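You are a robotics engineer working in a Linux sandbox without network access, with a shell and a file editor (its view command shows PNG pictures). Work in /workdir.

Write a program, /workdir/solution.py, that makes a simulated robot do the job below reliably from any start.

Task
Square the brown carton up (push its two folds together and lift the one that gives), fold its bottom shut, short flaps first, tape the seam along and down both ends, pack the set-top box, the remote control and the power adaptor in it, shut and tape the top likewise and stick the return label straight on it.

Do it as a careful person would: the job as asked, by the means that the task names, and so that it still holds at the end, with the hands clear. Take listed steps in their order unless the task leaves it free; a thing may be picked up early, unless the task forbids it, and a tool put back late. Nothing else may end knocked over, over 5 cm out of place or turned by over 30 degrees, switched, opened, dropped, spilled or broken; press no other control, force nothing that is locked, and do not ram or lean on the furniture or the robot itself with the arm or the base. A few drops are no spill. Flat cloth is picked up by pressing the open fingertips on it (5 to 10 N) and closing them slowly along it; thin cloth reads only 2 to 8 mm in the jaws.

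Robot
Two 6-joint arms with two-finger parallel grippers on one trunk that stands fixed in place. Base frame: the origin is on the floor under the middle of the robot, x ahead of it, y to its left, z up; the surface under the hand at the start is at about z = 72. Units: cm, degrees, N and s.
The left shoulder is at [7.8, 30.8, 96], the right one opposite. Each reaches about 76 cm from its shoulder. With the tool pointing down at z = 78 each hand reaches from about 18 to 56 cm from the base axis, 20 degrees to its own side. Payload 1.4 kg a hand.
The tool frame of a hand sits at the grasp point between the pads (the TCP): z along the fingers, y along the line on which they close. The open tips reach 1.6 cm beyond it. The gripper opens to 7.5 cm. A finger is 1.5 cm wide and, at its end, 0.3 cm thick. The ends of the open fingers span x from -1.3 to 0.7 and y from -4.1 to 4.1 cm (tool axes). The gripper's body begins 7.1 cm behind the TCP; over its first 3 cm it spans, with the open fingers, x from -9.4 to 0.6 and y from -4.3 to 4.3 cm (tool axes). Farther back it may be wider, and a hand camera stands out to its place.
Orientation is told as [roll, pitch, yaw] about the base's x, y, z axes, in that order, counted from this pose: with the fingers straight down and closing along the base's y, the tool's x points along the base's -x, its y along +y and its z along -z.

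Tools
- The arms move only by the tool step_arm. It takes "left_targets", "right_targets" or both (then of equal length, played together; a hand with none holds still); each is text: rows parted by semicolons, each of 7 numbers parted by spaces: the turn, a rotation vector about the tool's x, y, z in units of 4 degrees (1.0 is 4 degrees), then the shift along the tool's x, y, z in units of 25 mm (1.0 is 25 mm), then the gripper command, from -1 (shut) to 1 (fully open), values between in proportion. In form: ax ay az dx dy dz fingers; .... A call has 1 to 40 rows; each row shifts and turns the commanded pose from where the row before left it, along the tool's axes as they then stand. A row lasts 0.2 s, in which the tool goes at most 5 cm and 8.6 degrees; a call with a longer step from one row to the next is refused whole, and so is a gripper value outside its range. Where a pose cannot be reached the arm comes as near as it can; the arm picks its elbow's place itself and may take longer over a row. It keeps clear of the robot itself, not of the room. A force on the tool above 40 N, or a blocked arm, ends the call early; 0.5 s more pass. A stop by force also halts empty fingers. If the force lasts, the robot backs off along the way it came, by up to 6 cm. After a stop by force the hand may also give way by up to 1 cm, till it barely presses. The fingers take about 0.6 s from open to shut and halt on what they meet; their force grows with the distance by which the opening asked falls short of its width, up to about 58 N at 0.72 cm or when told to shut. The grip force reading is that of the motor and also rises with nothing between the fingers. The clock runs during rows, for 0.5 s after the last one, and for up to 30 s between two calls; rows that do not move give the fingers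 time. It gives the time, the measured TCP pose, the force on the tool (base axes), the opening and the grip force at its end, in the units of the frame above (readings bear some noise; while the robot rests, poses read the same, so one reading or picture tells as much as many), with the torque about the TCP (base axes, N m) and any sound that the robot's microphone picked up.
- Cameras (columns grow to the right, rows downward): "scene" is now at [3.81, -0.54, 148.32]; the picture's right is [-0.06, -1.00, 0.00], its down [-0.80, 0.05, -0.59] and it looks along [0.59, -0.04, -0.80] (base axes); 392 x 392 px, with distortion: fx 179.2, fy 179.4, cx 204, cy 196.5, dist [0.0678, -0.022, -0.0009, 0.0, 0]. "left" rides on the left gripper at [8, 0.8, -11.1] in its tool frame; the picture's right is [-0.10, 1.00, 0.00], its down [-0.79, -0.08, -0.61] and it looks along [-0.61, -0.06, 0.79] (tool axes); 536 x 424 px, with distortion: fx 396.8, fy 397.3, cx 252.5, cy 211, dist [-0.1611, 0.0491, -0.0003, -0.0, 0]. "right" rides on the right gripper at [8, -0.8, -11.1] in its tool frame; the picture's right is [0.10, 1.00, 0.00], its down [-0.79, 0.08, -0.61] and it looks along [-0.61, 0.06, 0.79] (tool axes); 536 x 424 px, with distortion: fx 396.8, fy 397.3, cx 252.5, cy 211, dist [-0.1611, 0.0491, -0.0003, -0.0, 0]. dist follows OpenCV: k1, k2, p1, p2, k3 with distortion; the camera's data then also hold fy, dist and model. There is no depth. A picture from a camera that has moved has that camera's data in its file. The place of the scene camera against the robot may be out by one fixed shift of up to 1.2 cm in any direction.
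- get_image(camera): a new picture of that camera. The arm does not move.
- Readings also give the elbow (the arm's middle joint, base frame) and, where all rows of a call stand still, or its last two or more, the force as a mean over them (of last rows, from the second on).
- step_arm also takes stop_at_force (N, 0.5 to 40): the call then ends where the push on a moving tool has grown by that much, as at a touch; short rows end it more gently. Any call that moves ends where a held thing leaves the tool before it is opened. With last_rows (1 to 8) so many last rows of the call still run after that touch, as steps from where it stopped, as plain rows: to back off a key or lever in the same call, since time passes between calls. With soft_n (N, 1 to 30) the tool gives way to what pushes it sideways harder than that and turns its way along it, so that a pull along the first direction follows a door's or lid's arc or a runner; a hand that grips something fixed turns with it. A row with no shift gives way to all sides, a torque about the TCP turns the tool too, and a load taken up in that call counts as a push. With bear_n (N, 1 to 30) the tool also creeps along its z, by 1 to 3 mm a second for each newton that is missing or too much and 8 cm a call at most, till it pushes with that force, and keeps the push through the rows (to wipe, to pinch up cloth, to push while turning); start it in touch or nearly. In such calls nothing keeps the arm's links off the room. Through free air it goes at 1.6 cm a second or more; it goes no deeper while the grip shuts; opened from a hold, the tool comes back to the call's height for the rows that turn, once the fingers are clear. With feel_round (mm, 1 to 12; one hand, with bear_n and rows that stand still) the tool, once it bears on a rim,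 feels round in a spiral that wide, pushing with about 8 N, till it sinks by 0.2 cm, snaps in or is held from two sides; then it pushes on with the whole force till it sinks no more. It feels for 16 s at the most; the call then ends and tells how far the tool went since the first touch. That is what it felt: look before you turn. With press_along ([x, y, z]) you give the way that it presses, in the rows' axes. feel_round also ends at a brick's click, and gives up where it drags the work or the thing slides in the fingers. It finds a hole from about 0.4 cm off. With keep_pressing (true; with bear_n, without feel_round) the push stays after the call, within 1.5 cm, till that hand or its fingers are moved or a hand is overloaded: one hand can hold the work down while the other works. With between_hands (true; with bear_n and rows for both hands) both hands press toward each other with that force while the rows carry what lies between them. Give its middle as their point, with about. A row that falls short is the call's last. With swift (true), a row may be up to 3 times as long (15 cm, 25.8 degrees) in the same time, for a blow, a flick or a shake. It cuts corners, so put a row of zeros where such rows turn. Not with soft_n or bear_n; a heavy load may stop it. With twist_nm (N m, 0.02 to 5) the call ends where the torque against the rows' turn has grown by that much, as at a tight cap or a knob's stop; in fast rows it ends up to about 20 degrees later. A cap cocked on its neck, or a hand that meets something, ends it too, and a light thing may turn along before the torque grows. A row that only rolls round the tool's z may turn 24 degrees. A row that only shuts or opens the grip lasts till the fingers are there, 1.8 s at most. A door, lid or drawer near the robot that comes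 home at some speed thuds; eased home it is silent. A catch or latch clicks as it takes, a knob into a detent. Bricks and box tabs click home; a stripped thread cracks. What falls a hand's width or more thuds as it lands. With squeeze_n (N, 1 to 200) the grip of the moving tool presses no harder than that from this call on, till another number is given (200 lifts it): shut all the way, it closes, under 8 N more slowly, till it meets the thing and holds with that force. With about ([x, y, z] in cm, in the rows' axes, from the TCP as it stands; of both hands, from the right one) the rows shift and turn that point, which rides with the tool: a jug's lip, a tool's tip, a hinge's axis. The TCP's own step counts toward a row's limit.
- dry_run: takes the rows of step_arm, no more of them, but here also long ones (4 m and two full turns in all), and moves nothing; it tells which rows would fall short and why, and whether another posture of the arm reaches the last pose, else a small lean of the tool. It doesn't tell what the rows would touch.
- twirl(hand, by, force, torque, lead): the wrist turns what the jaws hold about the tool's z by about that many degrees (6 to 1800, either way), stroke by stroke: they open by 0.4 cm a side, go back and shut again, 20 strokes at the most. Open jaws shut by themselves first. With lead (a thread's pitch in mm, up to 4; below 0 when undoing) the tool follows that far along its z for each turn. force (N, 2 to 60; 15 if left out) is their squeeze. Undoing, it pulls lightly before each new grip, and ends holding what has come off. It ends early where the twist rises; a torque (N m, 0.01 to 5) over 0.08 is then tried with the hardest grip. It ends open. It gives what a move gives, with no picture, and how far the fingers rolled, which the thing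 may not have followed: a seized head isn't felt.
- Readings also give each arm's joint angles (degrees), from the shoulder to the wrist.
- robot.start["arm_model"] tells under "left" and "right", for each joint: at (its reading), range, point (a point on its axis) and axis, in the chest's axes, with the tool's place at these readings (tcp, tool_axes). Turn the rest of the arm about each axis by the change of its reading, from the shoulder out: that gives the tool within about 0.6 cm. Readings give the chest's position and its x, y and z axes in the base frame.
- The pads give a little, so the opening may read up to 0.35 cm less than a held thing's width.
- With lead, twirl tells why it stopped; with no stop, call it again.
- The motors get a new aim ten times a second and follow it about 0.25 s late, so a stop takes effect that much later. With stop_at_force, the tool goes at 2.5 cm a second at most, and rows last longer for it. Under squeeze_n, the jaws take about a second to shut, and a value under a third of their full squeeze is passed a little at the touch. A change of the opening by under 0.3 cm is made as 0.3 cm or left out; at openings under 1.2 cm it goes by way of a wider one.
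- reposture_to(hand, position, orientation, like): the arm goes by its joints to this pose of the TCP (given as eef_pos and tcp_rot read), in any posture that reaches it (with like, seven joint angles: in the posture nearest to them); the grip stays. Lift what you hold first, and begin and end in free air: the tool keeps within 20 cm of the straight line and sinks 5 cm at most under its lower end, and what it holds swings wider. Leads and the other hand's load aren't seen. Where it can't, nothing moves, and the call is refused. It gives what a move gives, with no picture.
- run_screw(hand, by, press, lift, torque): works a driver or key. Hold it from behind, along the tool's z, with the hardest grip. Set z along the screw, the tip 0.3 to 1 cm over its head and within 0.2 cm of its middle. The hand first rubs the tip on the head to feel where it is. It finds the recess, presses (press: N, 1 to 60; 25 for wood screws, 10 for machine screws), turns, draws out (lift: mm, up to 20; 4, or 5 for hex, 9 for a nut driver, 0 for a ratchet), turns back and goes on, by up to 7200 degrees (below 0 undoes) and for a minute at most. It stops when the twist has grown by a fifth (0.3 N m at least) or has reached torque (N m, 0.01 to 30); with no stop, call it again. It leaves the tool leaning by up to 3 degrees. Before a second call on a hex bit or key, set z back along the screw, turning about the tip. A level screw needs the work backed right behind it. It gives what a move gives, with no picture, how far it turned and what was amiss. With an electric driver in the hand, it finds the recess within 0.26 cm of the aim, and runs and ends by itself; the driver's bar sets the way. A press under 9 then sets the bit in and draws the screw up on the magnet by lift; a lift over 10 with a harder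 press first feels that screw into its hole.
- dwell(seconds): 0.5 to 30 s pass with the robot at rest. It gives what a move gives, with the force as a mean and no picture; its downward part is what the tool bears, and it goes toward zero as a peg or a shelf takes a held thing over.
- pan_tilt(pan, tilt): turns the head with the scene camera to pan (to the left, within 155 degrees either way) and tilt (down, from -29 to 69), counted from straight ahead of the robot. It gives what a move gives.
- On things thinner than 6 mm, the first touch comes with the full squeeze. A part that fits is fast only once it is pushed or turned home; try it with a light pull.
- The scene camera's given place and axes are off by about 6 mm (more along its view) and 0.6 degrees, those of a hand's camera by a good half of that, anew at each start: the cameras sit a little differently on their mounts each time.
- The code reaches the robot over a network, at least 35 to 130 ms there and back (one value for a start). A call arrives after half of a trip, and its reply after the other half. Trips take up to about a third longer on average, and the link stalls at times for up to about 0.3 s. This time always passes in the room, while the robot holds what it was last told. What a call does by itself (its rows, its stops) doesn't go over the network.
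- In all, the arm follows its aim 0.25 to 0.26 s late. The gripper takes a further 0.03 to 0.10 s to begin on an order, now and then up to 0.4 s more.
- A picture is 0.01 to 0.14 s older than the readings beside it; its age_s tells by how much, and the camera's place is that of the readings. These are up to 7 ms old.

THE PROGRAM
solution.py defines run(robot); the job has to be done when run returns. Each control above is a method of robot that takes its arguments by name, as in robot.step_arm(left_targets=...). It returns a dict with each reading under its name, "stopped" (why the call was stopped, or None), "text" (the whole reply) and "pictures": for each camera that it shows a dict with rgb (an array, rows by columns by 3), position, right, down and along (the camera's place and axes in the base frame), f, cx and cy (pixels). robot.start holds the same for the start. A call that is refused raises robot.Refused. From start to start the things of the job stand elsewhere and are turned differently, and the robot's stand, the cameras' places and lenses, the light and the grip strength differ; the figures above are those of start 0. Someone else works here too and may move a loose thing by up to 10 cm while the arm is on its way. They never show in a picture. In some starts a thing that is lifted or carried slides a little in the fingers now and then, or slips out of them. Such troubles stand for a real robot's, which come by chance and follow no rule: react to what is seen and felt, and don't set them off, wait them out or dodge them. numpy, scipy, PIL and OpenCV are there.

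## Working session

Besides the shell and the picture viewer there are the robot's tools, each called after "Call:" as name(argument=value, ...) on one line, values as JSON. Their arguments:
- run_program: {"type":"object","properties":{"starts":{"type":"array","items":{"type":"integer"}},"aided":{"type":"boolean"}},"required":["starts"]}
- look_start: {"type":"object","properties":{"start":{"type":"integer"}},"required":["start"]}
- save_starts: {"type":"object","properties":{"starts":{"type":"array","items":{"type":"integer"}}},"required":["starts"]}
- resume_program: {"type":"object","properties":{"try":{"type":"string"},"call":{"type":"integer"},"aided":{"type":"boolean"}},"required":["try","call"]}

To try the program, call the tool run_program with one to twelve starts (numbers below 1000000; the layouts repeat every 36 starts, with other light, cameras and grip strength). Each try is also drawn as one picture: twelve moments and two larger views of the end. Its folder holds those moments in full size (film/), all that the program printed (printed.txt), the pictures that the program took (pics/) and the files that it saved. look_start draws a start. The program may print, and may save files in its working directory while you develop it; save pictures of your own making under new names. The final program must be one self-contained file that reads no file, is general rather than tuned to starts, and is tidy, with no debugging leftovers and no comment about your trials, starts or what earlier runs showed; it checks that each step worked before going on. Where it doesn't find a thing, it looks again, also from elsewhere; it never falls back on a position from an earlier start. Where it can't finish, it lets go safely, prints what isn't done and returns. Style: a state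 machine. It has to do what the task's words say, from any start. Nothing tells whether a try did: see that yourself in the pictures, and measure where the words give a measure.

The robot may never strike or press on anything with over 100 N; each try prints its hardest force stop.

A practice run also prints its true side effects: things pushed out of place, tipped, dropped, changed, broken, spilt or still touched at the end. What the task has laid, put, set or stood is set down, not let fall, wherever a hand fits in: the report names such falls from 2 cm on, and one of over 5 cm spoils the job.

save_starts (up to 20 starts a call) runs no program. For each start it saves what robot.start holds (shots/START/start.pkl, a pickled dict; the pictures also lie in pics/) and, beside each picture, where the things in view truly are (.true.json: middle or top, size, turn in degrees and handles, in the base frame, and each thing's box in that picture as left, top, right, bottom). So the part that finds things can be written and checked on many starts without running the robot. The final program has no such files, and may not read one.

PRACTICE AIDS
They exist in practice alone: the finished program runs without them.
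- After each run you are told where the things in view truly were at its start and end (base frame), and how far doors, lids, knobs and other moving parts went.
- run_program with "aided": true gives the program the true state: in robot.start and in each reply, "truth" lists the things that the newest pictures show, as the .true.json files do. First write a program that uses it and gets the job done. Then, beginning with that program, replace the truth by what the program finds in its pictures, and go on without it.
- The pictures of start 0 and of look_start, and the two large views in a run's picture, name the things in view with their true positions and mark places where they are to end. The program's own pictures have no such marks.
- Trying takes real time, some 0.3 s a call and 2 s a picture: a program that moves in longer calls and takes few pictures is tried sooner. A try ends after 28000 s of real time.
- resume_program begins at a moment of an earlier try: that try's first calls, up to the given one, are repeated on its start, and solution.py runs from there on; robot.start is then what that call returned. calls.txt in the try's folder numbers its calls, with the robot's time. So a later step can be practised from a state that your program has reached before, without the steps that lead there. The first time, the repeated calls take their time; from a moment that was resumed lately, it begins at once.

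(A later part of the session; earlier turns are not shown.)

```bash
cd /workdir && cat src/bench.py && cat src/dev.py
```

```text
# ---------------------------------------------------------------- knowing where things are

class Moved(Trouble):
    """A thing is no longer where it was when the move was planned."""


class Bench:
    """What is known of the table and the things on it, and the ways to look at them and get to them."""

    def __init__(self, robot):
        self.arms = Arms(robot)
        self.eyes = Eyes(self.arms)
        self.table, self.carton, self.gun, self.feeder = None, FlatCarton(), Gun(), Feeder()
        self.items, self.held, self.reserved = [SetTopBox(), Remote(), Adaptor()], {}, []
        self.label, self.gun_home = None, None

    def things(self):
        """The things that stand on the table."""
        held = [thing for thing, _ in self.held.values()]
        return [thing for thing in (self.carton, self.gun, self.feeder, *self.items) if thing.floor == TABLE and thing not in held]

    def others(self, *but):
        return [self.table.leaflet] + [block for thing in self.things() if thing.known and thing not in but for block in thing.blocks()]

    def obstacles(self, *but):
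        if self.table is None:
            return [Block.between((0, -200, 0), (200, 200, TABLE + 10))]
        beside = Block.between((self.table.front + 5, -200, 0), (200, self.table.right - 8, TABLE + 14))
        return [TABLE_TOP, beside, *self.others(*but)]

    def rest(self, *hands):
        self.arms.travel({hand: rest_aim(hand) for hand in hands or SIDE}, self.obstacles())

    def views(self, *hands):
        return [self.eyes.view(camera) for camera in ("scene", *hands)]

    def cleared(self, view, thing):
        """A view without the other things that could hide a thing or be taken for it."""
        known = [other for other in self.things() if other.known and other is not thing]
        if isinstance(thing, Card):
            known = [other for other in known if other is self.gun or norm(other.at - view.at) < norm(thing.at - view.at)]
        blocks = [block for other in known if other is not self.carton for block in other.blocks()] + [self.table.leaflet] * (thing.name != "carton")
        view = view.without([block.balls(50) for block in blocks], 0.2)
        if isinstance(thing, Item):
            view.open &= self.table.inside(view.spots(TABLE)) > 0.3
        if self.carton in known and isinstance(self.carton, Carton) and thing.floor == TABLE:
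            look = self.carton.look(view)
            view.open &= ~(look.cover(self.carton.faces()) & (cv2.morphologyEx(look.likeness, cv2.MORPH_CLOSE, np.ones((7, 7))) > 0.3))
        return view

    def best_fit(self, guesses, views, within):
        """Of some guesses at a thing, the one that fits the views best within some distance of its place; and how well.

        An item shows few edges, so it counts as lying where it did unless another place fits clearly better.
        A hand's camera has the last word on the gun, whose handle has to lie exactly in that hand."""
        def rating(thing):
            """How well a placing fits, and by how much another has to fit better."""
            seen, filled = np.array([look.agreement(thing.faces()) for look in looks]).T
            return seen @ filled / max(seen.sum(), 0.5), 0.15 if seen.sum() > 0.6 else 0.4

        spots, found = plan_spots(TABLE), []
        for guess in guesses:
            allowed = (self.table.inside(spots) > -1) & (np.linalg.norm(spots - level(guess.at, TABLE), axis=-1) < within)
            looks = [guess.look(view) for view in views]
            above = [look for look in looks[1:] if look.view.at[2] > guess.height + 14 and look.agreement(guess.faces())[0] > 0.3]
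            starts = [guess] * guess.known + [searched(guess, look, allowed) for look in looks[:1] + above]
            for k, start in enumerate(starts):
                if all(start.way_from(before) > 2 for before in starts[:k]):
                    thing = fitted(start, looks)
                    if isinstance(thing, Gun) and len(looks) > 1:
                        thing = fitted(thing, looks[1:])
                    quality = rating(thing)[0]
                    stays = isinstance(guess, Item) and guess.known and thing.way_from(guess) > 1.3 and quality < sum(rating(guess))
                    found.append((sum(look.score(thing.faces()) for look in looks), quality, guess if stays else thing))
        return max(found, key=lambda entry: entry[0])[:0:-1]

    def spot(self, thing, views, guesses=None, within=14.0):
        """Brings what is known of a thing up to date, if the views show it."""
        views = [self.cleared(view, thing) for view in views[:1] + list(filter(thing.shown_by, views[1:]))]
        found, quality = self.best_fit(guesses or [thing], views, within if thing.known else 200)
        if quality >= 0.5:
            thing.__class__, thing.__dict__ = type(found), dict(vars(found), known=True)
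        return quality >= 0.5

    def locate(self, thing, views, guesses=None):
        """Finds a thing in the views, or else anywhere on the table with the arms out of the way, or else from close by."""
        if self.spot(thing, views, guesses, 200 if isinstance(thing, Item) else 14):
            return
        self.rest()
        views = self.views()
        if self.spot(thing, views, guesses, 200):
            return
        for hand in SIDE:
            if hand not in self.held:
                target = level(thing.at, TABLE) if thing.known else vec(self.table.front + 25, self.table.left - 44 + 24 * SIDE[hand], TABLE)
                for aim in self.eyes.lookouts(hand, target, self.obstacles(), 2, (30, 48), (25, 80)):
                    self.arms.travel({hand: aim}, self.obstacles())
                    if self.spot(thing, [self.eyes.view(hand)], guesses, 200):
                        return
                self.rest(hand)
        raise Trouble(f"the {thing.name} is not to be seen")

    def missing(self, thing, views):
        """Whether the views show a thing's place, and in it some bare table instead of the thing."""
        gone = []
        for view in filter(thing.shown_by, views):
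            look = thing.look(self.cleared(view, thing))
            seen, filled = look.agreement(thing.faces())
            if seen > 0.6 and view.takes_in(thing.faces()):
                bare = (1 - neutral(view)) * (1 - look.likeness) * (view.light > 0.3)
                gone.append(filled < 0.5 and bare[look.cover(thing.faces()) & look.view.open].mean() > 0.25)
        return bool(gone) and all(gone)

    def follow(self, things, views):
        """Finds again those of some things that are seen to have left their place; tells whether there were any."""
        moved = False
        for thing in things:
            if thing is not self.carton and thing.shows and self.missing(thing, views):
                before = thing.but()
                moved |= self.spot(thing, views) and thing.way_from(before) > 2
        return moved

    def look_round(self, guesses=None):
        """Finds the carton, and any other thing that has left its place."""
        views = self.views()
        self.locate(self.carton, views, guesses)
        for thing in self.things():
            if not thing.known:
                self.locate(thing, views)
        self.follow(self.things(), views)
        return views[0]

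    def come_to(self, thing, aims, leeway=3.0):
        """Brings the hands to their aims near a thing and looks once more at it."""
        self.arms.travel(aims, self.obstacles())
        self.look_closely(thing, *aims, leeway=leeway)

    def check_unmoved(self, thing):
        seen = thing.but()
        if self.spot(seen, self.views()) and seen.way_from(thing) > 2:
            vars(thing).update(vars(seen))
            raise Moved(f"the {thing.name} has been moved")

    def look_closely(self, thing, *hands, leeway=3.0):
        before = thing.but()
        self.arms.settle(*hands)
        views = self.views(*hands)
        if not self.spot(thing, views) and (thing is self.carton or self.missing(thing, views)):
            raise Trouble(f"the {thing.name} is not to be seen")
        if thing.way_from(before) > leeway:
            raise Moved(f"the {thing.name} has been moved")
        tips = [level(self.arms.now(hand).tip) for hand in hands]
        if self.follow([other for other in self.things() if other is not thing and cdist([other.at], tips).min() < 22], views):
            raise Moved("a thing near the hands has been moved")


import pickle, base64, time, io, zlib
np.set_printoptions(precision=2, suppress=True, linewidth=200)
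def f1(v): return ' '.join('%.1f' % x for x in np.ravel(v))
def to_rpy(R): return Rotation.from_matrix(R @ DOWN).as_euler("xyz", degrees=True)
def frame(T):
    g = lambda n: T.get('brown carton ' + n if n else 'brown carton')
    u = next(vec(*g(n)['axis']) * s for n, s in (('back bottom flap', 1), ('front bottom flap', -1), ('back top flap', -1), ('front top flap', 1)) if g(n))
    v = next(-vec(*g(n)['axis']) for n in ('left wall', 'back wall', 'right wall') if g(n))
    u = unit(u); v = unit(v - (v @ u) * u); w = np.cross(u, v)
    cs = [vec(*g(n)['centre']) + o for n, o in (('left wall', 11.15 * u), ('right wall', -11.15 * u)) if g(n)] or [vec(*g(n)['centre']) + o for n, o in (('back wall', -7.7 * w), ('', 7.7 * w)) if g(n)]
    return np.mean(cs, 0), u, v, w
class Spy:
    def __init__(s, robot, n=0): s.shots = []; s._r, s.n, s.start, s.T, s.log, s.Refused = robot, n, robot.start, {}, [], robot.Refused
    def __getattr__(s, k):
        f = getattr(s._r, k)
        def g(*a, **kw):
            s.n += 1; r = f(*a, **kw)
            if k == 'get_image': s.shots = getattr(s, 'shots', []) + [(kw['camera'], {t['name']: t for t in r.get('truth') or []})]
            if r.get('truth'): s.T = {t['name']: t for t in r['truth']}; s.log.append((s.n, s.T))
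            if r.get('stopped'): print('STOP', s.n, 'F', f1(r['left_force']), '/', f1(r['right_force']), r['stopped'].replace('the force on the tool passed its limit','force')[11:].split(' (the read')[0].split(';')[0])
            for l in r.get('text', '').split('\n'):
                if 'out of reach' in l:
                    if s.n > s.__dict__.get('short', -9) + 3: print('#%d' % s.n, l[:5], l.split(': ', 2)[-1][:42], end='; ')
                    s.short = s.n
                elif 'heard' in l and set(l[7:].split(', ')) != {'rip'}: print('#%d' % s.n, l[7:50], end='; ')
            s.last = r
            return r
        return g
class Plain(pickle.Pickler):
    def reducer_override(s, o):
        if isinstance(o, Spy): return str, ('ROBOT',)
        if type(o).__module__ == Aim.__module__ and not isinstance(o, type) and hasattr(o, '__dict__') and not callable(o): return dict, ({'__cls': type(o).__name__, '__d': o.__dict__},)
        return NotImplemented
def revive(o, robot, seen=None):
    seen = {} if seen is None else seen
    if isinstance(o, str) and o == 'ROBOT': return robot
    if isinstance(o, dict):
        if '__cls' in o:
            if id(o) not in seen:
                seen[id(o)] = x = object.__new__(globals()[o['__cls']]); x.__dict__.update(revive(o['__d'], robot, seen))
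                if isinstance(x, Block): x.__init__(x.centre, x.size, x.R)
                if isinstance(x, Grasp): x.__init__(x.hand, x.point, x.R, getattr(x, "width", 2.2))
            return seen[id(o)]
        return {k: revive(v, robot, seen) for k, v in o.items()}
    if isinstance(o, (list, tuple)): return type(o)(revive(v, robot, seen) for v in o)
    return o
RESUME = []; AWAY = True; SPOTS = []
QUIET = ('stow_gun', 'fetch_gun', 'peel', 'stick', 'return_gun'); STOP_AT = None; MOST_TROUBLES = 0; TRACE = SLOW = SHOW = ()
class Dev(Job):
    def let_go(s):
        s.troubles = getattr(s, 'troubles', 0) + 1
        if s.troubles > MOST_TROUBLES: s.say('gave up'); s.gave_up = True; return
        super().let_go()
    def views(s, *hands):
        vs = super().views(*hands)
        for k, v in enumerate(vs): v.shot = len(s.arms.robot.shots) - len(vs) + k
        return vs
    def best_fit(s, guesses, views, within):
        r = super().best_fit(guesses, views, within)
        if all(hasattr(v, 'shot') for v in views):
            T = {}
            for v in views: T.update(s.arms.robot.shots[v.shot][1])
            rec = dict(n=s.arms.robot.n, state=s.name, guesses=guesses, within=within, found=r[0], quality=r[1], T=T, gauge=s.gauge, table=s.table,
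                       views=[(v.shot, v.at, v.R, np.packbits(v.open), s.eyes.colour[s.arms.robot.shots[v.shot][0]]) for v in views])
            b = io.BytesIO(); Plain(b).dump(rec); SPOTS.append(zlib.compress(b.getvalue()))
        return r
    def undone(s): return super().undone()[:1]
    def finish(s):
        pickle.dump((len(getattr(s.arms.robot, 'shots', [])), SPOTS), open('spots.pkl', 'wb'))
        if AWAY:
            try: s.arms.robot.pan_tilt(pan=150, tilt=-20)
            except Exception: pass
    def say(s, *a, **k): print(*a, flush=True, **k)
    def true_carton(s):
        T = s.arms.robot.T
        try: c, u, v, w = frame(T)
        except Exception: return '?'
        g = lambda n: T.get('brown carton ' + n, {}).get('now')
        sk = g('left wall') or g('right wall') or 180 - (g('back wall') or 180)
        if isinstance(s.carton, FlatCarton):
            if 'brown carton inside' not in T: return 'flat? w%.0f' % sk
            t = T['brown carton inside']; return 'flat e[%s %.1f] w%.0f' % (f1((s.carton.at - vec(*t['top']) - 4.2 * heading(t['yaw'] + 90) - 7.5 * heading(t['yaw']) - s.gauge)[:2]), s.carton.yaw - t['yaw'], sk)
        end = 'bottom' if s.carton.tumbles < 2 else 'top'
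        fl = ','.join('-' if g(f'{n} {end} flap') is None else '%.0f' % g(f'{n} {end} flap') for n in ('left', 'right', 'front', 'back'))
        return 'T%d @%.0f,%.0f,%.0f e[%s %.1f] w%.0f/%.0f f%s' % (s.carton.tumbles, *s.carton.at[:2], s.carton.yaw, f1(s.carton.centre - c - s.gauge), wrap(s.carton.yaw - bearing(u), 180), sk, 90 + s.carton.skew, fl)
    def bend(s, flaps, *a):
        lag = s.arms.lag; seen = []
        s.arms.lag = lambda h: (seen.append(lag(h)), seen[-1])[1]
        try: r = super().bend(flaps, *a)
        finally: del s.arms.lag
        s.say('lag%.1f..%.1f>%d' % (min(seen or [0]), max(seen or [0]), r), end=' '); return r
    def go(s, ways, **o):
        try: super().go(ways, **o)
        finally:
            if s.name in TRACE:
                last = {h: w[-1] if isinstance(w, list) else w for h, w in ways.items()}
                s.say(s.arms.robot.n, ' | '.join('%s z%.1f d[%s] P[%s] F[%s] r%.0f' % (h[0], s.arms.now(h).tip[2], f1(s.arms.now(h).p + s.arms.now(h).R @ a.at - a.point), ' '.join('%.0f' % x for x in a.push), ' '.join('%.0f' % x for x in s.arms.reply[h + '_force']), norm(rotvec(s.arms.now(h).R @ a.R.T))) for h, a in last.items()))
            if s.name in SHOW: s.arms.robot.get_image(camera='scene'); s.say('   ', s.tilt())
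    def through(s, stops, **o):
        if s.name in SLOW:
            for x in stops: s.go(x, **{k: v for k, v in o.items() if k != 'hold'}); s.arms.robot.get_image(camera='scene'); s.say('   ', s.tilt())
        else: super().through(stops, **o)
    def tilt(s):
        try: c, u, v, w = frame(s.arms.robot.T); return 'c[%s] v[%s] %s' % (f1(c + s.gauge), f1(v), s.true_carton().split(' w')[1])
        except Exception: return '?'
    def onlabel(s):
        T = s.arms.robot.T; L = T.get('return label')
        try: c, u, v, w = frame(T); u = u * np.sign(u @ s.carton.along)
        except Exception: return '?'
        return L and 'L[%s] y%.0f t%s' % (f1(np.array([u, np.cross(u, Z), Z]) @ (vec(*L['centre']) - c)), wrap(L['yaw'] - 90 - bearing(u), 180), L.get('tilt'))
    def inbox(s):
        T = s.arms.robot.T; c = s.carton
        return ' '.join('%s[%s %.0f]' % (t.name[:3], f1(np.array([c.along, c.away, Z]) @ (vec(*T[t.name]['centre']) + s.gauge - level(c.at, TABLE))), wrap(T[t.name]['yaw'] - c.yaw, 180)) for t in s.items if t.name in T and t.floor > TABLE)
    def step(s, state):
        s.name = name = state.__name__; n = s.arms.robot.n
        b = io.BytesIO(); Plain(b).dump((s, name)); open('mark_%d.pkl' % n, 'wb').write(zlib.compress(b.getvalue()))
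        s.count[name] = s.count.get(name, 0) + 1
        if getattr(s, 'gave_up', 0) or any(x in (name, (name, s.count[name])) for x in (STOP_AT if isinstance(STOP_AT, list) else [STOP_AT])): return None
        try: return super().step(state)
        except Exception as e:
            import traceback; s.say('CRASH', repr(e)[:200], [(f.name, f.line[:50]) for f in traceback.extract_tb(e.__traceback__)[-3:]])
        finally:
            if name == 'survey' and 'brown carton inside' in s.arms.robot.T:
                t = s.arms.robot.T['brown carton inside']; s.gauge = level(s.carton.at - vec(*t['top']) - 4.2 * heading(t['yaw'] + 90) - 7.5 * heading(t['yaw'])); s.say('gauge', f1(s.gauge[:2]))
            elif s.arms.robot.T and name == 'pack': s.say('%d pack:' % n, s.true_carton(), s.inbox())
            elif s.arms.robot.T and name == 'press': s.say('%d press:' % n, s.onlabel())
            elif s.arms.robot.T and name in QUIET: s.say('%d %s;' % (n, name), end=' ')
            elif s.arms.robot.T: s.say('%d %s:' % (n, name), s.true_carton())
            else: s.say('%d %s' % (n, name), end='; ')
_bear, _roll = Roller.bear, Roller.roll
def bear(s, *rows):
    b = s.shift; h = _bear(s, *rows); print('b%.1f' % ((b - s.shift) @ unit(s.arms.aim['right'].push)), end=' '); return h
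def roll(s, *rows):
    try: return _roll(s, *rows)
    except Trouble:
        a = s.arms; c = s.carton; F = np.array([c.along, c.away, Z]); print('ROLL aim', f1(F @ (a.aim['right'].point - c.centre)), 'now', f1(F @ (a.now('right').point - c.centre)), 'shift', f1(F @ s.shift), 'push', f1(F @ a.aim['right'].push), end=' '); raise
Roller.bear, Roller.roll = bear, roll
def run(robot):
    spy = Spy(robot)
    for t, n, blob in RESUME:
        if abs(robot.start['t'] - t) < 0.3 or len(RESUME) == 1:
            spy.n = n; job, name = revive(pickle.loads(zlib.decompress(base64.b64decode(blob))), spy); job.arms.reply = robot.start; job.count = {}; job.troubles = job.mishaps = 0; job.visits = collections.Counter()
            job.run(getattr(job, name)); return job.finish()
    job = Dev(spy); job.gauge = np.zeros(3); job.count = {}
    job.run(job.survey); job.finish()
```

```bash
cd /workdir && cat src/moves.py
```

```text
# ---------------------------------------------------------------- handling things

class Roller:
    """Leads the roller of the gun in the right hand round the carton, and learns on the way where the faces lie."""

    def __init__(self, arms, carton):
        self.arms, self.carton, self.shift = arms, carton, np.zeros(3)

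    def aim(self, row):
        return roller_aim(self.carton, *row).but(self.shift)

    def roll(self, *rows):
        """Tape is laid only along a straight line, so the roller is steered after each short step; tells what was heard."""
        arms, carton = self.arms, self.carton
        arms.heard = ""
        for row in rows:
            start, goal = arms.aim["right"].but(-self.shift), roller_aim(carton, *row)
            count = math.ceil(max(norm(goal.point - start.point) / 2.1, norm(rotvec(start.R.T @ goal.R)) / 7.5, 0.1))
            for k in range(1, count + 1):
                arrived = arms.move({"right": start.towards(goal, k / count).but(self.shift)}, speed=0.7)
                point = arms.now("right").point
                if not arrived or norm(self.shift) > 5 or abs((arms.aim["right"].point - point) @ carton.along) > 3.8:
                    raise Trouble("the gun has met something")
                self.shift = self.shift - np.clip((point - carton.at) @ carton.away, -0.6, 0.6) * carton.away
        if abs(arms.opening("right") - Gun.width) > 0.8:
            raise Trouble("the tape gun has slipped")
        return arms.heard

    def bear(self, *rows):
        """Ends with the roller pressed on a face, which from then on counts as lying where it was met."""
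        heard = self.roll(*rows, rows[-1])
        self.shift = self.shift - np.clip(self.arms.lag("right"), -2.2, 2.2) * unit(self.arms.aim["right"].push)
        return heard

    def start(self):
        """Sticks the tape's end to the far wall, climbs till the roller is over the edge, and goes on to the middle of the seam."""
        heard = self.bear(*TAPE_START[1:]) + self.roll(*TAPE_UP)
        for _ in range(3):
            if (self.aim(TAPE_UP[-1]).point - self.arms.now("right").point) @ self.carton.along < 1.8:
                break
            self.shift = self.shift + 0.8 * Z
            heard += self.roll(TAPE_UP[-1])
        if "rip" not in heard + self.bear(*TAPE_OVER):
            raise Trouble("the tape has not stuck to the end wall")
        self.roll(*TAPE_ON)

    def finish(self):
        """Lays the tape on and down the near wall, and cuts it by rocking the gun onto its blade."""
        self.bear(*TAPE_DOWN[1:])
        up = TAPE_DOWN[-1][1]
        for _ in range(6):
            rest = self.arms.now("right").point[2] - self.shift[2] - self.carton.height - TAIL
            if rest < 0.3:
                break
            up -= min(0.7 * rest + 0.1, 1.2)
            self.roll((12.4, up, 49, -4.5, 1))
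        if not any("snap" in self.roll((12.4, up, lean, -4, 1)) for lean in (42, 36, 29, 21)):
            print("the blade was not heard to cut")
        self.arms.move({"right": [self.aim(row) for row in TAPE_OFF[:2]]}, speed=0.7)

    def tear_off(self):
        """Draws the gun aside till the tape parts."""
        carton, now = self.carton, self.arms.now("right")
        clear = now.slack(np.sign((now.point - carton.at) @ carton.along) * 2 * carton.along + 2 * Z, 0)
        self.arms.move({"right": [clear, clear.but(4 * Z - 12 * carton.away)]}, speed=1.5)


class Handler(Planner):
    """The moves that the steps are made of."""

    def go(self, ways, **options):
        if not self.arms.move(ways, **options):
            raise Trouble("an arm was stopped")

    def through(self, stops, **options):
        """Moves through a list of stops, each with an aim for the same hands."""
        self.go({hand: [stop[hand] for stop in stops] for hand in stops[0]}, **options)

    def bear_down(self, hand, aim):
        """Builds a fingertip's push up by steps, and steers against what would make it slide off."""
        aim, shift = firmest(hand, aim), np.zeros(3)
        for share in (0.2, 0.45, 0.7, 1, 1):
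            self.go({hand: aim.but(shift, push=share * aim.push)}, speed=1)
            error = self.arms.now(hand).tip - aim.tip
            if error[2] < -2.5:
                raise Trouble("a finger has slid off the carton")
            shift = shift - 1.2 * level(error)

    def holding(self, hand):
        return hand in self.held and abs(self.arms.opening(hand) - self.held[hand][1].width) < 0.8

    def pick(self, thing, grasp):
        arms, hand, gap = self.arms, grasp.hand, grasp.gap
        self.rest(OTHER[hand])
        self.come_to(thing, {hand: grasp.hover(thing, gap)})
        self.go({hand: grasp.aim(thing, gap).but(3.5 * Z)}, speed=2)
        self.look_closely(thing, hand)
        self.go({hand: grasp.aim(thing, gap).but(2.9 * Z)})
        if gap - grasp.width < 2:
            arms.settle(hand, tolerance=0.15)
        self.go({hand: grasp.aim(thing, gap)}, speed=1)
        arms.settle(hand, tries=1)
        arms.grip(hand, 0)
        self.held[hand] = (thing, grasp)
        if not self.holding(hand):
            raise Trouble(f"the {thing.name} was missed")
        arms.load[hand] = grasp.load(thing)
        self.go({hand: grasp.hover(thing, 0)}, speed=1.5)
        self.check_hold(hand)

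    def check_hold(self, hand):
        if not self.holding(hand):
            raise Trouble(f"the {self.held[hand][0].name} has slipped out")

    def release(self, hand, place, gap):
        """Opens the hand on a thing that has come to stand at a place."""
        thing, _ = self.held.pop(hand)
        vars(thing).update(vars(place))
        self.arms.load[hand] = Load()
        self.arms.grip(hand, gap)

    def put(self, hand, place):
        arms, grasp = self.arms, self.held[hand][1]
        arms.travel({hand: grasp.hover(place, 0)}, self.obstacles())
        self.check_hold(hand)
        self.go({hand: grasp.aim(place, 0).but(2 * Z)}, speed=2)
        arms.settle(hand)
        self.go({hand: grasp.aim(place, 0).but(-0.3 * Z)}, speed=0.6)
        self.release(hand, place, grasp.gap)
        self.go({hand: grasp.hover(place, None)}, speed=2)

    def direct_grasp(self, thing, wanted):
        grasp, spare = best_of(wanted, lambda grasp: [self.grasp_room(grasp, thing, thing)], 1.0)
        return grasp if spare > 0.15 else None

    def move_over(self, thing, grasp, place):
        self.pick(thing, grasp)
        self.put(grasp.hand, place)
        self.rest()
        self.locate(thing, self.views())

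    def relay(self, thing, wanted, ideal):
        """Sets a thing where one of the wanted grasps can take it; else moves an item from beside it, or pushes it nearer."""
        plan, hands = self.plan_relay(thing, wanted, ideal), {grasp.hand for grasp in wanted}
        usual = [Grasp(hand, *hold) for hold in thing.holds() for hand in hands]
        if plan is None and self.direct_grasp(thing, usual) is None:
            plan = self.plan_relay(thing, usual, ideal)
        if plan is not None:
            self.move_over(thing, *plan)
            return
        loose = isinstance(thing, Item)
        if loose and not self.alone(thing).pinches(thing) and self.draw_near(thing, 0.3):
            return
        ground = Item(thing.at + 5 * unit(level(ideal - thing.at))).but(size=vec(20, 20, 3))
        others = sorted((item for item in self.items if item.floor == TABLE and item is not thing), key=lambda item: norm(item.at - thing.at))
        if not any(clearance(item.balls(), ground.blocks()) < 2 and self.move_clear(item, ground) for item in others):
            if not (loose and self.draw_near(thing, -0.3)):
                raise Trouble(f"the {thing.name} is out of reach")

    def take(self, thing, wanted, ideal):
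        """Takes a thing with one of the wanted grasps, after moving it to where that can be done; tells the hand."""
        for _ in range(6):
            grasp = self.direct_grasp(thing, wanted)
            if grasp is not None:
                self.pick(thing, grasp)
                return grasp.hand
            self.relay(thing, wanted, ideal)
        raise Trouble(f"the {thing.name} cannot be taken")

    def drag(self, thing, goal, points, first=0.0, push=0.0):
        """Slides a thing over the table with the fingertips."""
        frames, spare = self.plan_drag(thing, goal, points, first)
        if spare < -0.3:
            raise Trouble(f"the {thing.name} is out of reach")

        def stop(share, up=0.0, push=0.0):
            return {hand: dragging_aim(thing.towards(goal, share), points[hand], frames[hand], up, push) for hand in points}

        self.come_to(thing, stop(first, 5))
        self.through([stop(first, 1), stop(first, 0, push)], speed=1, hold=1)
        self.through([stop(share, 0, push) for share in np.linspace(0.2, 1, 5)], speed=1, hold=2)
        self.through([stop(1), stop(1 + first / 3, 5)], speed=1.5)
        vars(thing).update(at=goal.at, yaw=goal.yaw)
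        self.rest()

    def draw_near(self, item, least):
        """Pushes an item towards the nearest place where a hand can pinch it; tells whether there was the room to."""
        plan, spare = self.plan_nudge(item)
        if spare <= least:
            return False
        self.rest(OTHER[plan[1]])
        self.drag(item, *nudge(item, *plan))
        self.locate(item, self.views())
        return True

    def lead(self, goal):
        """Holds the carton between the fingertips by two walls and leads it to a goal."""
        arms, carton = self.arms, self.carton
        (way, frames), spare = self.plan_clamp(carton, goal)
        if spare < -0.8:
            raise Trouble("the carton is out of reach")

        def stop(stage, off=0.0, push=0.0, up=0.0):
            return {hand: clamp_aim(hand, frames[hand], stage, off, push).but(up * Z) for hand in SIDE}

        def check_span():
            if abs(norm(arms.now("left").tip - arms.now("right").tip) - way[0].span) > 1.8:
                self.go({hand: arms.now(hand).slack(3 * SIDE[hand] * heading(way[0].yaw), 0) for hand in SIDE}, speed=1.5)
                raise Trouble("the carton is not between the fingers")

        self.come_to(carton, stop(way[0], 3.2, up=2))
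        push = 7 if carton.taped or goal.tumbles > carton.tumbles else 4
        self.go(stop(way[0], 2), speed=2)
        arms.settle(*SIDE)
        self.through([stop(way[0]), stop(way[0], push=push)], speed=0.7, hold=2)
        for part in (way[1:4], way[4:]):
            check_span()
            self.through([stop(stage, push=push) for stage in part], speed=1.5, spin=4, hold=2 * (part[-1] is way[-1]))
        self.through([stop(way[-1]), stop(way[-1], 2.5), stop(way[-1], 3.2, up=2)], speed=1.5)
        vars(carton).update(at=goal.at, yaw=goal.yaw)
        self.rest()

    def move_clear(self, item, *places):
        """Sets an item clear of the carton's work place and of some other places; tells whether that could be done."""
        self.reserved = [block for place in (self.work_place(), *places) for block in place.surroundings()]
        plans = (self.plan_relay(item, [Grasp(hand, *hold) for hold in item.holds(12) for hand in hands], item.at) for hands in (["right"], SIDE))
        plan = next(filter(None, plans), None)
        self.reserved = []
        if plan is not None:
            self.move_over(item, *plan)
        return plan is not None

    def clear_area(self, place):
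        """Moves an item that is in the way of a place for a thing; tells whether there was one that could be moved."""
        return any(item.floor == TABLE and clearance(item.balls(), place.surroundings()) < 0 and self.move_clear(item, place) for item in self.items)

    def bring_out(self, place):
        """Moves an item that the upright carton would shut in, if need be onto another place for the carton."""
        return any(self.move_clear(item, place) or self.move_clear(item) or self.draw_near(item, 0)
                   for item in filter(self.shut_in, self.items))

    def make_ready(self, yaws, spare):
        """Slides the carton to a place where the next step has room, unless it stands at one."""
        for enough in (0.4, 0.2, 0.1, 0.0):
            now = spare(self.carton)
            if now >= enough:
                return
            goal, then = self.plan_station(self.carton, yaws, spare)
            if then < 0 and self.plan_stages(self.carton, self.carton, False)[1] < 0.2 and self.carton.yaw > 122:
                goal, then = self.plan_station(self.carton, (126, 132), lambda place: self.plan_stages(place, place, False)[1])
            if then >= 0.45 or not self.clear_area(self.carton.but(at=STATION - 3 * Y, yaw=yaws[0])):
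                if then < now + 0.2:
                    return
                self.lead(goal)
                self.look_round()

    def reach_flaps(self, flaps):
        """Brings the fingertips outside two flaps; tells a function that gives a hand's aim on its flap."""
        carton = self.carton
        frames, spare = self.plan_folding(carton, flaps)
        if spare < -1:
            raise Trouble("the flaps are out of reach")

        def aim(hand, angle, off=0.0, push=0.0, lower=0.0):
            return flap_aim(carton, flaps[hand], frames[hand], angle, off, push, max(lower, 0.3 * self.mishaps))

        self.come_to(carton, {hand: aim(hand, 0, 2.5).but(3 * Z) for hand in SIDE}, leeway=3.8)
        self.go({hand: aim(hand, 0, 1.8) for hand in SIDE}, speed=2)
        self.arms.settle(*SIDE)
        return aim

    def bend(self, flaps, way, aim, helping=lambda aims: aims):
        """Leads hands along their flaps' arcs with the push that keeps them there; tells the last angle that they got to."""
        arms, extra, reached = self.arms, dict.fromkeys(flaps, 0.0), 0
        self.go(helping({hand: aim(hand, 0) for hand in flaps}), speed=1)
        for angle, push in way:
            arrived = arms.move(helping({hand: aim(hand, angle, push=push + extra[hand]) for hand in flaps}), speed=1)
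            if not arrived or any(arms.lag(hand) > 1.8 and extra[hand] > 4 for hand in flaps):
                break
            if angle < 60 and any(arms.lag(hand) < -3.5 and not self.carton.flaps[k] for hand, k in flaps.items()):
                self.go({hand: [arms.aim[hand].slack(), arms.aim[hand].slack(5 * Z)] for hand in SIDE}, speed=1.5)
                raise Trouble("a finger has slid over the edge of its flap")
            reached = angle
            extra = {hand: float(np.clip(extra[hand] + 2.5 * arms.lag(hand), 0, 5)) if k < 2 else
                     float(np.clip(extra[hand] + 1.5 * arms.lag(hand), -2, 6)) for hand, k in flaps.items()}
        return reached

    def leave_flaps(self, flaps, aim, reached):
        """Takes the fingertips back along the arcs and off the flaps, which spring back part of the way."""
        carton = self.carton
        carton.flaps, carton.skew = carton.flaps.copy(), 0.0
        for hand, k in flaps.items():
            carton.flaps[k] = np.clip(0.68 * (reached[hand] - 13), carton.flaps[k], 88)
        ways = {hand: [aim(hand, back, 0.5 * (angle < 75)) for back in np.linspace(angle, min(75, angle), 5)[1:]] for hand, angle in reached.items()}
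        self.go({hand: way + [way[-1].but(4 * Z), aim(hand, 0, 2.5).but(3 * Z)] for hand, way in ways.items()}, speed=1.5)
        self.rest()

    def shut_short(self):
        """Bends the short flaps in together, so that their pushes balance, till the creases have set; tells whether both went."""
        aim = self.reach_flaps(SHORT_FLAPS)
        reached = self.bend(SHORT_FLAPS, SHORT_FOLD, aim)
        if reached == SHORT_FOLD[-1][0]:
            self.arms.dwell(20)
        went = reached == SHORT_FOLD[-1][0] and max(map(self.arms.lag, SIDE)) < 1.5
        self.leave_flaps(SHORT_FLAPS, aim, dict.fromkeys(SIDE, reached))
        return went

    def shut_long(self):
        """Shuts the long flaps in turn, one that is bent already first; tells whether both went.

        The other hand takes up the push: low on its flap while that stands, and by pressing it down once it is shut."""
        carton, aim, reached = self.carton, self.reach_flaps(LONG_FLAPS), dict.fromkeys(SIDE, 0)

        def helping(aims):
            (hand, working), = aims.items()
            helper, counter = OTHER[hand], -level(working.push)
            if reached[helper]:
                return {**aims, helper: firmest(helper, aim(helper, 90).but(push=0.5 * counter - 15 * Z))}
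            return {**aims, helper: aim(helper, 1.4 * norm(counter), lower=2.2).but(push=counter - 0.2 * norm(counter) * Z)}

        for hand, k in sorted(LONG_FLAPS.items(), key=lambda entry: -carton.flaps[entry[1]]):
            if carton.flaps[k]:
                self.go({hand: [aim(hand, 25), aim(hand, 50), aim(hand, 70, push=4), aim(hand, 90, push=9)]}, speed=1)
                reached[hand] = 90
                continue
            self.go(helping({hand: aim(hand, 0, 1)}), speed=1.5)
            reached[hand] = self.bend({hand: k}, LONG_FOLD, aim, helping)
            if reached[hand] < 90:
                break
            carton.flaps = np.where(np.arange(4) == k, 52, carton.flaps)
        else:
            self.arms.dwell(20)
        self.leave_flaps(LONG_FLAPS, aim, reached)
        return min(reached.values()) == 90

    def back_off(self, hand):
        """Draws a hand back or up, whichever gives it more room; tells whether it is clear then."""
        arms = self.arms
        aim = arms.aim[hand] = arms.now(hand).but(gap=arms.gap[hand])
        ways = [aim.but(7 * unit(Z - share * aim.R[:, 2])) for share in (1, 0, 5)] + [aim.but(up * Z) for up in (3, 0)]
        way, spare = best_of(ways, lambda way: [room(hand, way, self.obstacles())], 1.0)
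        return arms.move({hand: way}, speed=1.5) and spare > 0

    def let_go(self):
        """Backs both hands off, sets down what they hold and brings them to rest.

        What has slipped out is to be looked for, unless it is an item that was over the open carton."""
        arms, carton, caught = self.arms, self.carton, list(SIDE)
        for hand, (thing, _) in list(self.held.items()):
            if not self.holding(hand):
                tip = arms.now(hand).tip
                inside = isinstance(thing, Item) and isinstance(carton, Carton) and carton.tumbles == 3 and bool(carton.covers(tip))
                self.release(hand, thing.but(at=level(tip), known=inside, floor=TABLE + 0.7 * inside), min(5.0, thing.width + 3))
        for _ in range(3):
            caught = [hand for hand in caught if not self.back_off(hand)]
        for hand in list(self.held):
            self.put(hand, self.held[hand][0])
        self.rest()
```

```bash
cd /workdir && cat src/ways.py; grep -n "class Carton" -A40 src/things.py | head -120
```

```text
# ---------------------------------------------------------------- the ways of the hands round the carton

class Grasp:
    """A hand's hold on a thing: the TCP's place and the tool's frame, both in the thing's own frame, and the width held."""

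    def __init__(self, hand, point, R, width):
        self.hand, self.point, self.R, self.width, self.gap = hand, point, R, width, min(WIDEST, width + 3)
        self.reach = 53 + 28 * norm(level(R[:, 2])) + norm(level(point))

    def aim(self, thing, gap):
        return Aim(level(thing.at, thing.floor) + thing.R @ self.point, thing.R @ self.R, gap)

    def hover(self, thing, gap):
        return self.aim(thing, gap).but(7 * Z)

    def load(self, thing):
        aim = self.aim(thing, 0)
        return Load(placed(thing.balls(), -aim.R.T @ aim.p, aim.R.T), thing.weight, self.R.T @ (thing.middle - self.point))


def dragging_aim(thing, point, R, up=0.0, push=0.0):
    """A fingertip at a point of a thing's own frame, counted from its top."""
    return tip_at(level(thing.at, thing.height + 0.7 * abs(R[2, 0]) + up) + thing.R @ point, R, push=-push * Z)


def nudge(item, place, hand):
    """A short push of an item towards a place: its goal, the fingertip's point behind the item, and the run-up as a share."""
    goal = item.towards(place, min(1, 9 / norm(place.at - item.at)))
    way = item.R.T @ unit(goal.at - item.at)
    edge = min(item.bulk()[0].size[:2] / 2 / (np.abs(way[:2]) + 1e-6))
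    return goal, {hand: -(edge + 0.8) * way - (0.7 * item.size[2] - 0.1) * Z}, -3 / norm(goal.at - item.at)


def squaring_aim(hand, flat, pitch, angle, push=0.0, down=0.0):
    """A fingertip's edge on one fold of the flat carton, level with its crease, as the fold that gives rises by an angle."""
    along, (cos, sin, _) = heading(flat.yaw), heading(angle)
    tip, chord = flat.at + (TABLE + 0.2) * Z - 18.8 * along, unit((22 + 15 * cos) * along + 15 * sin * Z)
    if hand == "left":
        lean, force = 33, push * level(chord) - (0.15 * push + 1.5) * (push > 0) * Z
    else:
        lean, force = -28, -push * chord - down * Z
        tip = tip + (22.6 + 15 * cos) * along + (0.38 + 15 * sin) * Z
    return tip_at(tip, turn(Z, flat.yaw + 90) @ turn(X, -lean) @ turn(Y, -pitch) @ DOWN, push=force)


def leaning_wall(flat):
    """The end wall of a flat carton that is bent past square."""
    return Block((-24.7, 0, TABLE + 4.2), (15, 25, 0.5), turn(Y, 34)).placed(flat.at, flat.R)


class Stage:
    """The carton on its way to a goal, which may lie a tumble ahead: its bulk, and where and which way it is held.

    It is held by its end walls or, crosswise, by its long ones. For a tumble it is held by its centre of mass, where it follows
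    the turn of the hands. It comes down on an edge while moving forward, so that the table tips it the rest of the way.
    One that has balked is held nearer and lower, where its weight helps, and lifted higher."""

    TIPPING, SLIDING = ((0, 0.5, 0), (0, 1.0, -1.2), (0, 1.5, -0.6)), (-1.5, 2.2, -1.5, 2.2)
    TURNS, RUN_UPS = (75, 66, 66), (8, 5, 4)
    TUMBLE = ((0, 0, 0), (0.2, 0.6, 0.25), (0.45, 0.9, 0.5), (0.75, 0.9, 0.75), (1, 0.7, 1), (1, 0, 0.5), (1, -0.3, 0))

    def __init__(self, carton, goal, k, crosswise):
        bulk, point = carton.bulk()[0], self.SLIDING[carton.tumbles] * Z
        step, self.turn, tilt, lift, back = carton.towards(goal, k / 6), 0.0, 0.0, 0.0, 0.0
        if goal.tumbles > carton.tumbles:
            share, lift, back = self.TUMBLE[k] * vec(1, 1, self.RUN_UPS[carton.tumbles])
            step, self.turn, point = carton.towards(goal, share), share * self.TURNS[carton.tumbles], self.TIPPING[carton.tumbles]
            point, lift = point + carton.balks * vec(0, 0.8, -0.6), lift * (1 + 0.6 * carton.balks)
            tilt = np.interp(k, (4, 5, 6), (self.turn, 0.65 * self.turn + 31.5, 90))
        R, middle = step.R @ turn(X, tilt), bulk.centre - carton.height * Z
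        centre = level(step.at - back * step.away, TABLE + np.abs(R[2]) @ bulk.size / 2 - R[2] @ middle + lift)
        self.bulk, self.point = Block(middle, bulk.size).placed(centre, R), centre + R @ point
        self.yaw, self.span = (step.yaw - 90, carton.WIDTH) if crosswise else (step.yaw, carton.LENGTH)


def clamp_aim(hand, R, stage, off=0.0, push=0.0):
    """The end of a finger's back on a wall. R is told in the stage's frame."""
    out = SIDE[hand] * heading(stage.yaw)
    point = stage.point + (stage.span / 2 + 0.6 * abs(R[0, 0]) + off) * out
    return tip_at(point, turn(Z, stage.yaw) @ turn(X, stage.turn) @ R, push=-push * out)


def flap_aim(carton, k, R, angle, off=0.0, push=0.0, inset=0.0):
    """A fingertip on the outer face of a flap, near its free edge. The hands lean apart where the short flaps come closest."""
    hinge, out, length = carton.hinge(k)
    R = turn(np.cross(Z, out), (k < 2) * np.interp(angle, (6, 36, 90, 128, 152), (0, 11, 11, 4, -6))) @ R
    cos, sin, _ = heading(angle)
    normal = cos * out + sin * Z
    thickness = 0.25 + 0.8 * abs(R[:, 0] @ normal) + 0.3 * abs(R[:, 1] @ normal)
    reach = length - inset - np.interp(angle, (15, 40, 90, 120), (1.7, 1.2, 1.7, 1.4) if k < 2 else (2.4, 2.2, 1.9, 1.9))
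    point = hinge + reach * (cos * Z - sin * out) + (off + thickness) * normal
    return tip_at(point - 1.3 * (k < 2) * carton.away, R, push=-push * normal)


SHORT_FLAPS, LONG_FLAPS = {"left": 1, "right": 0}, {"left": 3, "right": 2}
SHORT_FOLD = ((6, 3), (14, 5), (24, 6), (36, 6), (50, 6), (70, 6), (90, 6), (110, 6), (128, 6), (140, 6), (152, 6))
LONG_FOLD = ((6, 3), (14, 6), (24, 8), (36, 8.5), (50, 8.5), (65, 8.5), (80, 9), (90, 10.5))


def flap_block(carton, k, angle, inward):
    """A flap, made thicker on its inner or its outer side."""
    hinge, out, length = carton.hinge(k)
    cos, sin, _ = heading(angle)
    R = np.column_stack([cos * out + sin * Z, np.cross(Z, out), cos * Z - sin * out])
    return Block(hinge + R @ (-1 if inward else 0.7, 0, length / 2), (2, carton.WIDTH if k < 2 else carton.LENGTH, length), R)


TAIL = 0.3
TAPE_START = ((-15, TAIL, -10, 0, 0), (-12.6, TAIL, -10, 1, 0), (-12.4, TAIL, -10, 5, 0))
TAPE_UP = ((-12.4, TAIL, -10, 5.5, 0), (-12.4, 4.2, -10, 5, 0), (-12.4, 4.9, -10, 2.5, 0), (-12.3, 6.7, -10, 1, 0), (-9.7, 6.9, -9, 0, 0))
TAPE_OVER = ((-9, 6.1, -8, 0, 2), (-9, 6.1, -8, 0, 6))
TAPE_ON = ((-9, 6.1, -8, 0, 7), (1, 6.1, 0, 0, 7))
TAPE_DOWN = ((5.5, 6.1, 10, 0, 7), (7, 6.1, 14, 0, 7), (9.5, 6.1, 48, 0, 6.5), (10.6, 6.1, 49, 0, 5), (13.6, 6.1, 49, 0, 3), (13.6, 3.6, 49, 0, 0),
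             (12.4, 3.4, 49, -2, 0), (12.4, 3.4, 49, -4.5, 0))
TAPE_OFF = ((13.5, 0.5, 32, 0, 0), (15.5, 1, 34, 0, 0), (15.5, 9, 30, 0, 0), (4, 10.5, 10, 0, 0), (-8, 10.5, -5, 0, 0))


def roller_aim(carton, along, up, lean, forward=0.0, down=0.0):
    """The hand that has the gun's roller at a point from the carton's middle, the handle leant along the seam."""
    cos, sin, _ = heading(lean)
    gun = np.column_stack([-cos * Z - sin * carton.along, sin * Z - cos * carton.along, -carton.away])
    grip, R = gun @ (Gun.HANDLE - Gun.ROLLER), gun @ Gun.TAPING
    return Aim(carton.centre + along * carton.along + up * Z + grip, R, 0.0, forward * carton.along - down * Z, -R.T @ grip)


def straddle_aim(carton, R, up, push=0.0):
    """Open fingers on both long flaps, by the end of the seam."""
    return tip_at(carton.rim + (6.8 - 0.05 * push) * carton.along + up * Z, R, np.interp(up, (0.7, 3.4), (4.8, 6.8)), -push * Z)


def steady_aim(carton, R, back, push=0.0):
    """A fingertip on the far flap, behind the gun."""
    return tip_at(carton.rim + carton.along + 5.3 * carton.away + 0.4 * Z + back * unit(Z - 1.5 * R[:, 2]), R, push=-push * Z)


def pinch_frame(side, slant, pitch):
    """One finger above a label and one below, in the label's frame."""
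    return turn(Y, pitch) @ turn(Z, slant) @ axes(X, side * Y)


def peeling_aim(feeder, R, back, gap=0.0):
    way = unit(R[:, 2] * (1, 0, 1))
    return tip_at(feeder.point(Label.PINCH - 0.6 * abs(R[0, 0]) * X - back * way), feeder.R @ R, gap)


def label_place(carton, across):
    """Where the label goes: lengthwise on the middle of a long flap."""
    return Label(carton.at + across * carton.away, carton.yaw + 180).but(floor=carton.rim[2], height=carton.rim[2], known=True)


def laying_aim(label, R, up, gap=0.0, back=0.0):
    """The fingers that hold the label's one end so high over its place, while its other end stays put."""
    free = 5 - Label.PINCH[0]
    return tip_at(label.point((5 - math.sqrt(free ** 2 - min(up, 4.2) ** 2) - back) * X + up * Z), label.R @ R, gap)


def dab_aim(label, R, along, across=0.0, up=0.0, push=0.0):
    return tip_at(label.point(vec(along, across, up + 0.7 * abs(R[2, 0]))), R, push=-push * Z)


def dabs(label, R, rows, columns):
    """The aims of a fingertip that presses on each spot of a grid in turn."""
    return [dab_aim(label, R, along, across, up, push) for along in rows for across in columns
            for up, push in ((1.2, 0), (0, 0), (0, 6), (0, 6), (0, 0), (1.2, 0))]


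def packed(item, carton, along, across, floor, yaw):
    return item.but(at=carton.at + along * carton.along + across * carton.away, yaw=carton.yaw + yaw, floor=floor)


def packing_way(grasp, place, carton, lean, gap=0.0):
    """The hand's way down the middle of the open carton and then aside to an item's place, leant off the far flap."""
    last = grasp.aim(place, gap)
    last = tip_at(last.tip + math.sin(math.radians(lean)) * place.width / 2 * Z, turn(carton.along, -lean) @ last.R, gap)
    across = (place.at - carton.at) @ carton.away
    top = carton.rim[2] + carton.LONG_FLAP + 1.5 - place.floor
    middle = -(across - 0.2 * lean) * carton.away
    return [last.but(middle + top * Z), last.but(middle + 6 * Z), last.but(4 * Z), last]


def carton_walls(carton):
    """The four walls of the upright carton, each with its open flap. The long flaps yield a little."""
    blocks = []
    for k in range(4):
        hinge, out, length = carton.hinge(k)
        thickness, width, aside = (3.3, carton.WIDTH, 1.5) if k < 2 else (0.3, carton.LENGTH, 0.9)
        middle = hinge + (length - carton.DEPTH) / 2 * Z + aside * out
        blocks.append(Block(middle, (thickness, width, length + carton.DEPTH), turn(Z, bearing(out))))
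    return blocks
95:class Carton(Card):
96-    """The squared carton. Its x runs along the seams; each tumble takes it a quarter turn away from the robot.
97-
98-    The flaps of the end that is up, or comes up next, are told in the order -x, +x, near, far: 0 is open, 90 shut."""
99-
100-    LENGTH, WIDTH, DEPTH, SHORT_FLAP, LONG_FLAP = 22.6, 15.8, 9.6, 7.1, 7.6
101-    MIDDLES = (79.8, 84.45, 79.8, 77.15)
102-    OUTWARD = (-X, X, Y, -Y)
103-
104-    def __init__(self, at, yaw):
105-        super().__init__(at, yaw)
106-        self.tumbles, self.skew, self.flaps, self.spread = 0, 0.0, np.zeros(4), (2.0, 2.0, 6.0, 12.0)
107-
108-    yaws = property(lambda self: self.yaw + np.arange(-40, 41, 5.0))
109-    height = property(lambda self: self.MIDDLES[self.tumbles])
110-    footing = property(lambda self: (7.0, 10.0, 14.0, 9.5)[self.tumbles])
111-    centre = property(lambda self: level(self.at, self.height))
112-    rim = property(lambda self: self.centre + self.DEPTH / 2 * Z)
113-    taped = property(lambda self: self.tumbles > 1 or self.flaps.min() == 90)
114-    along = property(lambda self: heading(self.yaw))
115-    away = property(lambda self: heading(self.yaw - 90))
116-
117-    def shifted(self, numbers):
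118-        other = super().shifted(numbers)
119-        if len(numbers) > 3 and self.tumbles < 2 and not self.flaps.any():
120-            other.skew = self.skew + numbers[3]
121-        return other
122-
123-    def tumbled(self):
124-        return self.but(tumbles=self.tumbles + 1, skew=0.0 if self.taped else self.skew, flaps=np.zeros(4))
125-
126-    def outline(self):
127-        half, faces = vec(self.LENGTH, self.WIDTH, self.DEPTH) / 2, []
128-        for k, out in enumerate(self.OUTWARD):
129-            edge, side = half * out, half * np.cross(Z, out)
130-            faces.append([edge - side - half * Z, edge + side - half * Z, edge + side + half * Z, edge - side + half * Z])
131-            for up, angle in ((Z, self.flaps[k]), (-Z, 0 if self.tumbles < 2 else 90)):
132-                cos, sin, _ = heading(angle)
133-                hinge, flap = edge + half * up + 0.2 * sin * up, (self.SHORT_FLAP if k < 2 else self.LONG_FLAP) * (cos * up - sin * out)
134-                faces.append([hinge - side, hinge + side, hinge + side + flap, hinge - side + flap])
135-        (cos, sin, _), lying = heading(self.skew), 1 - self.tumbles % 2
```

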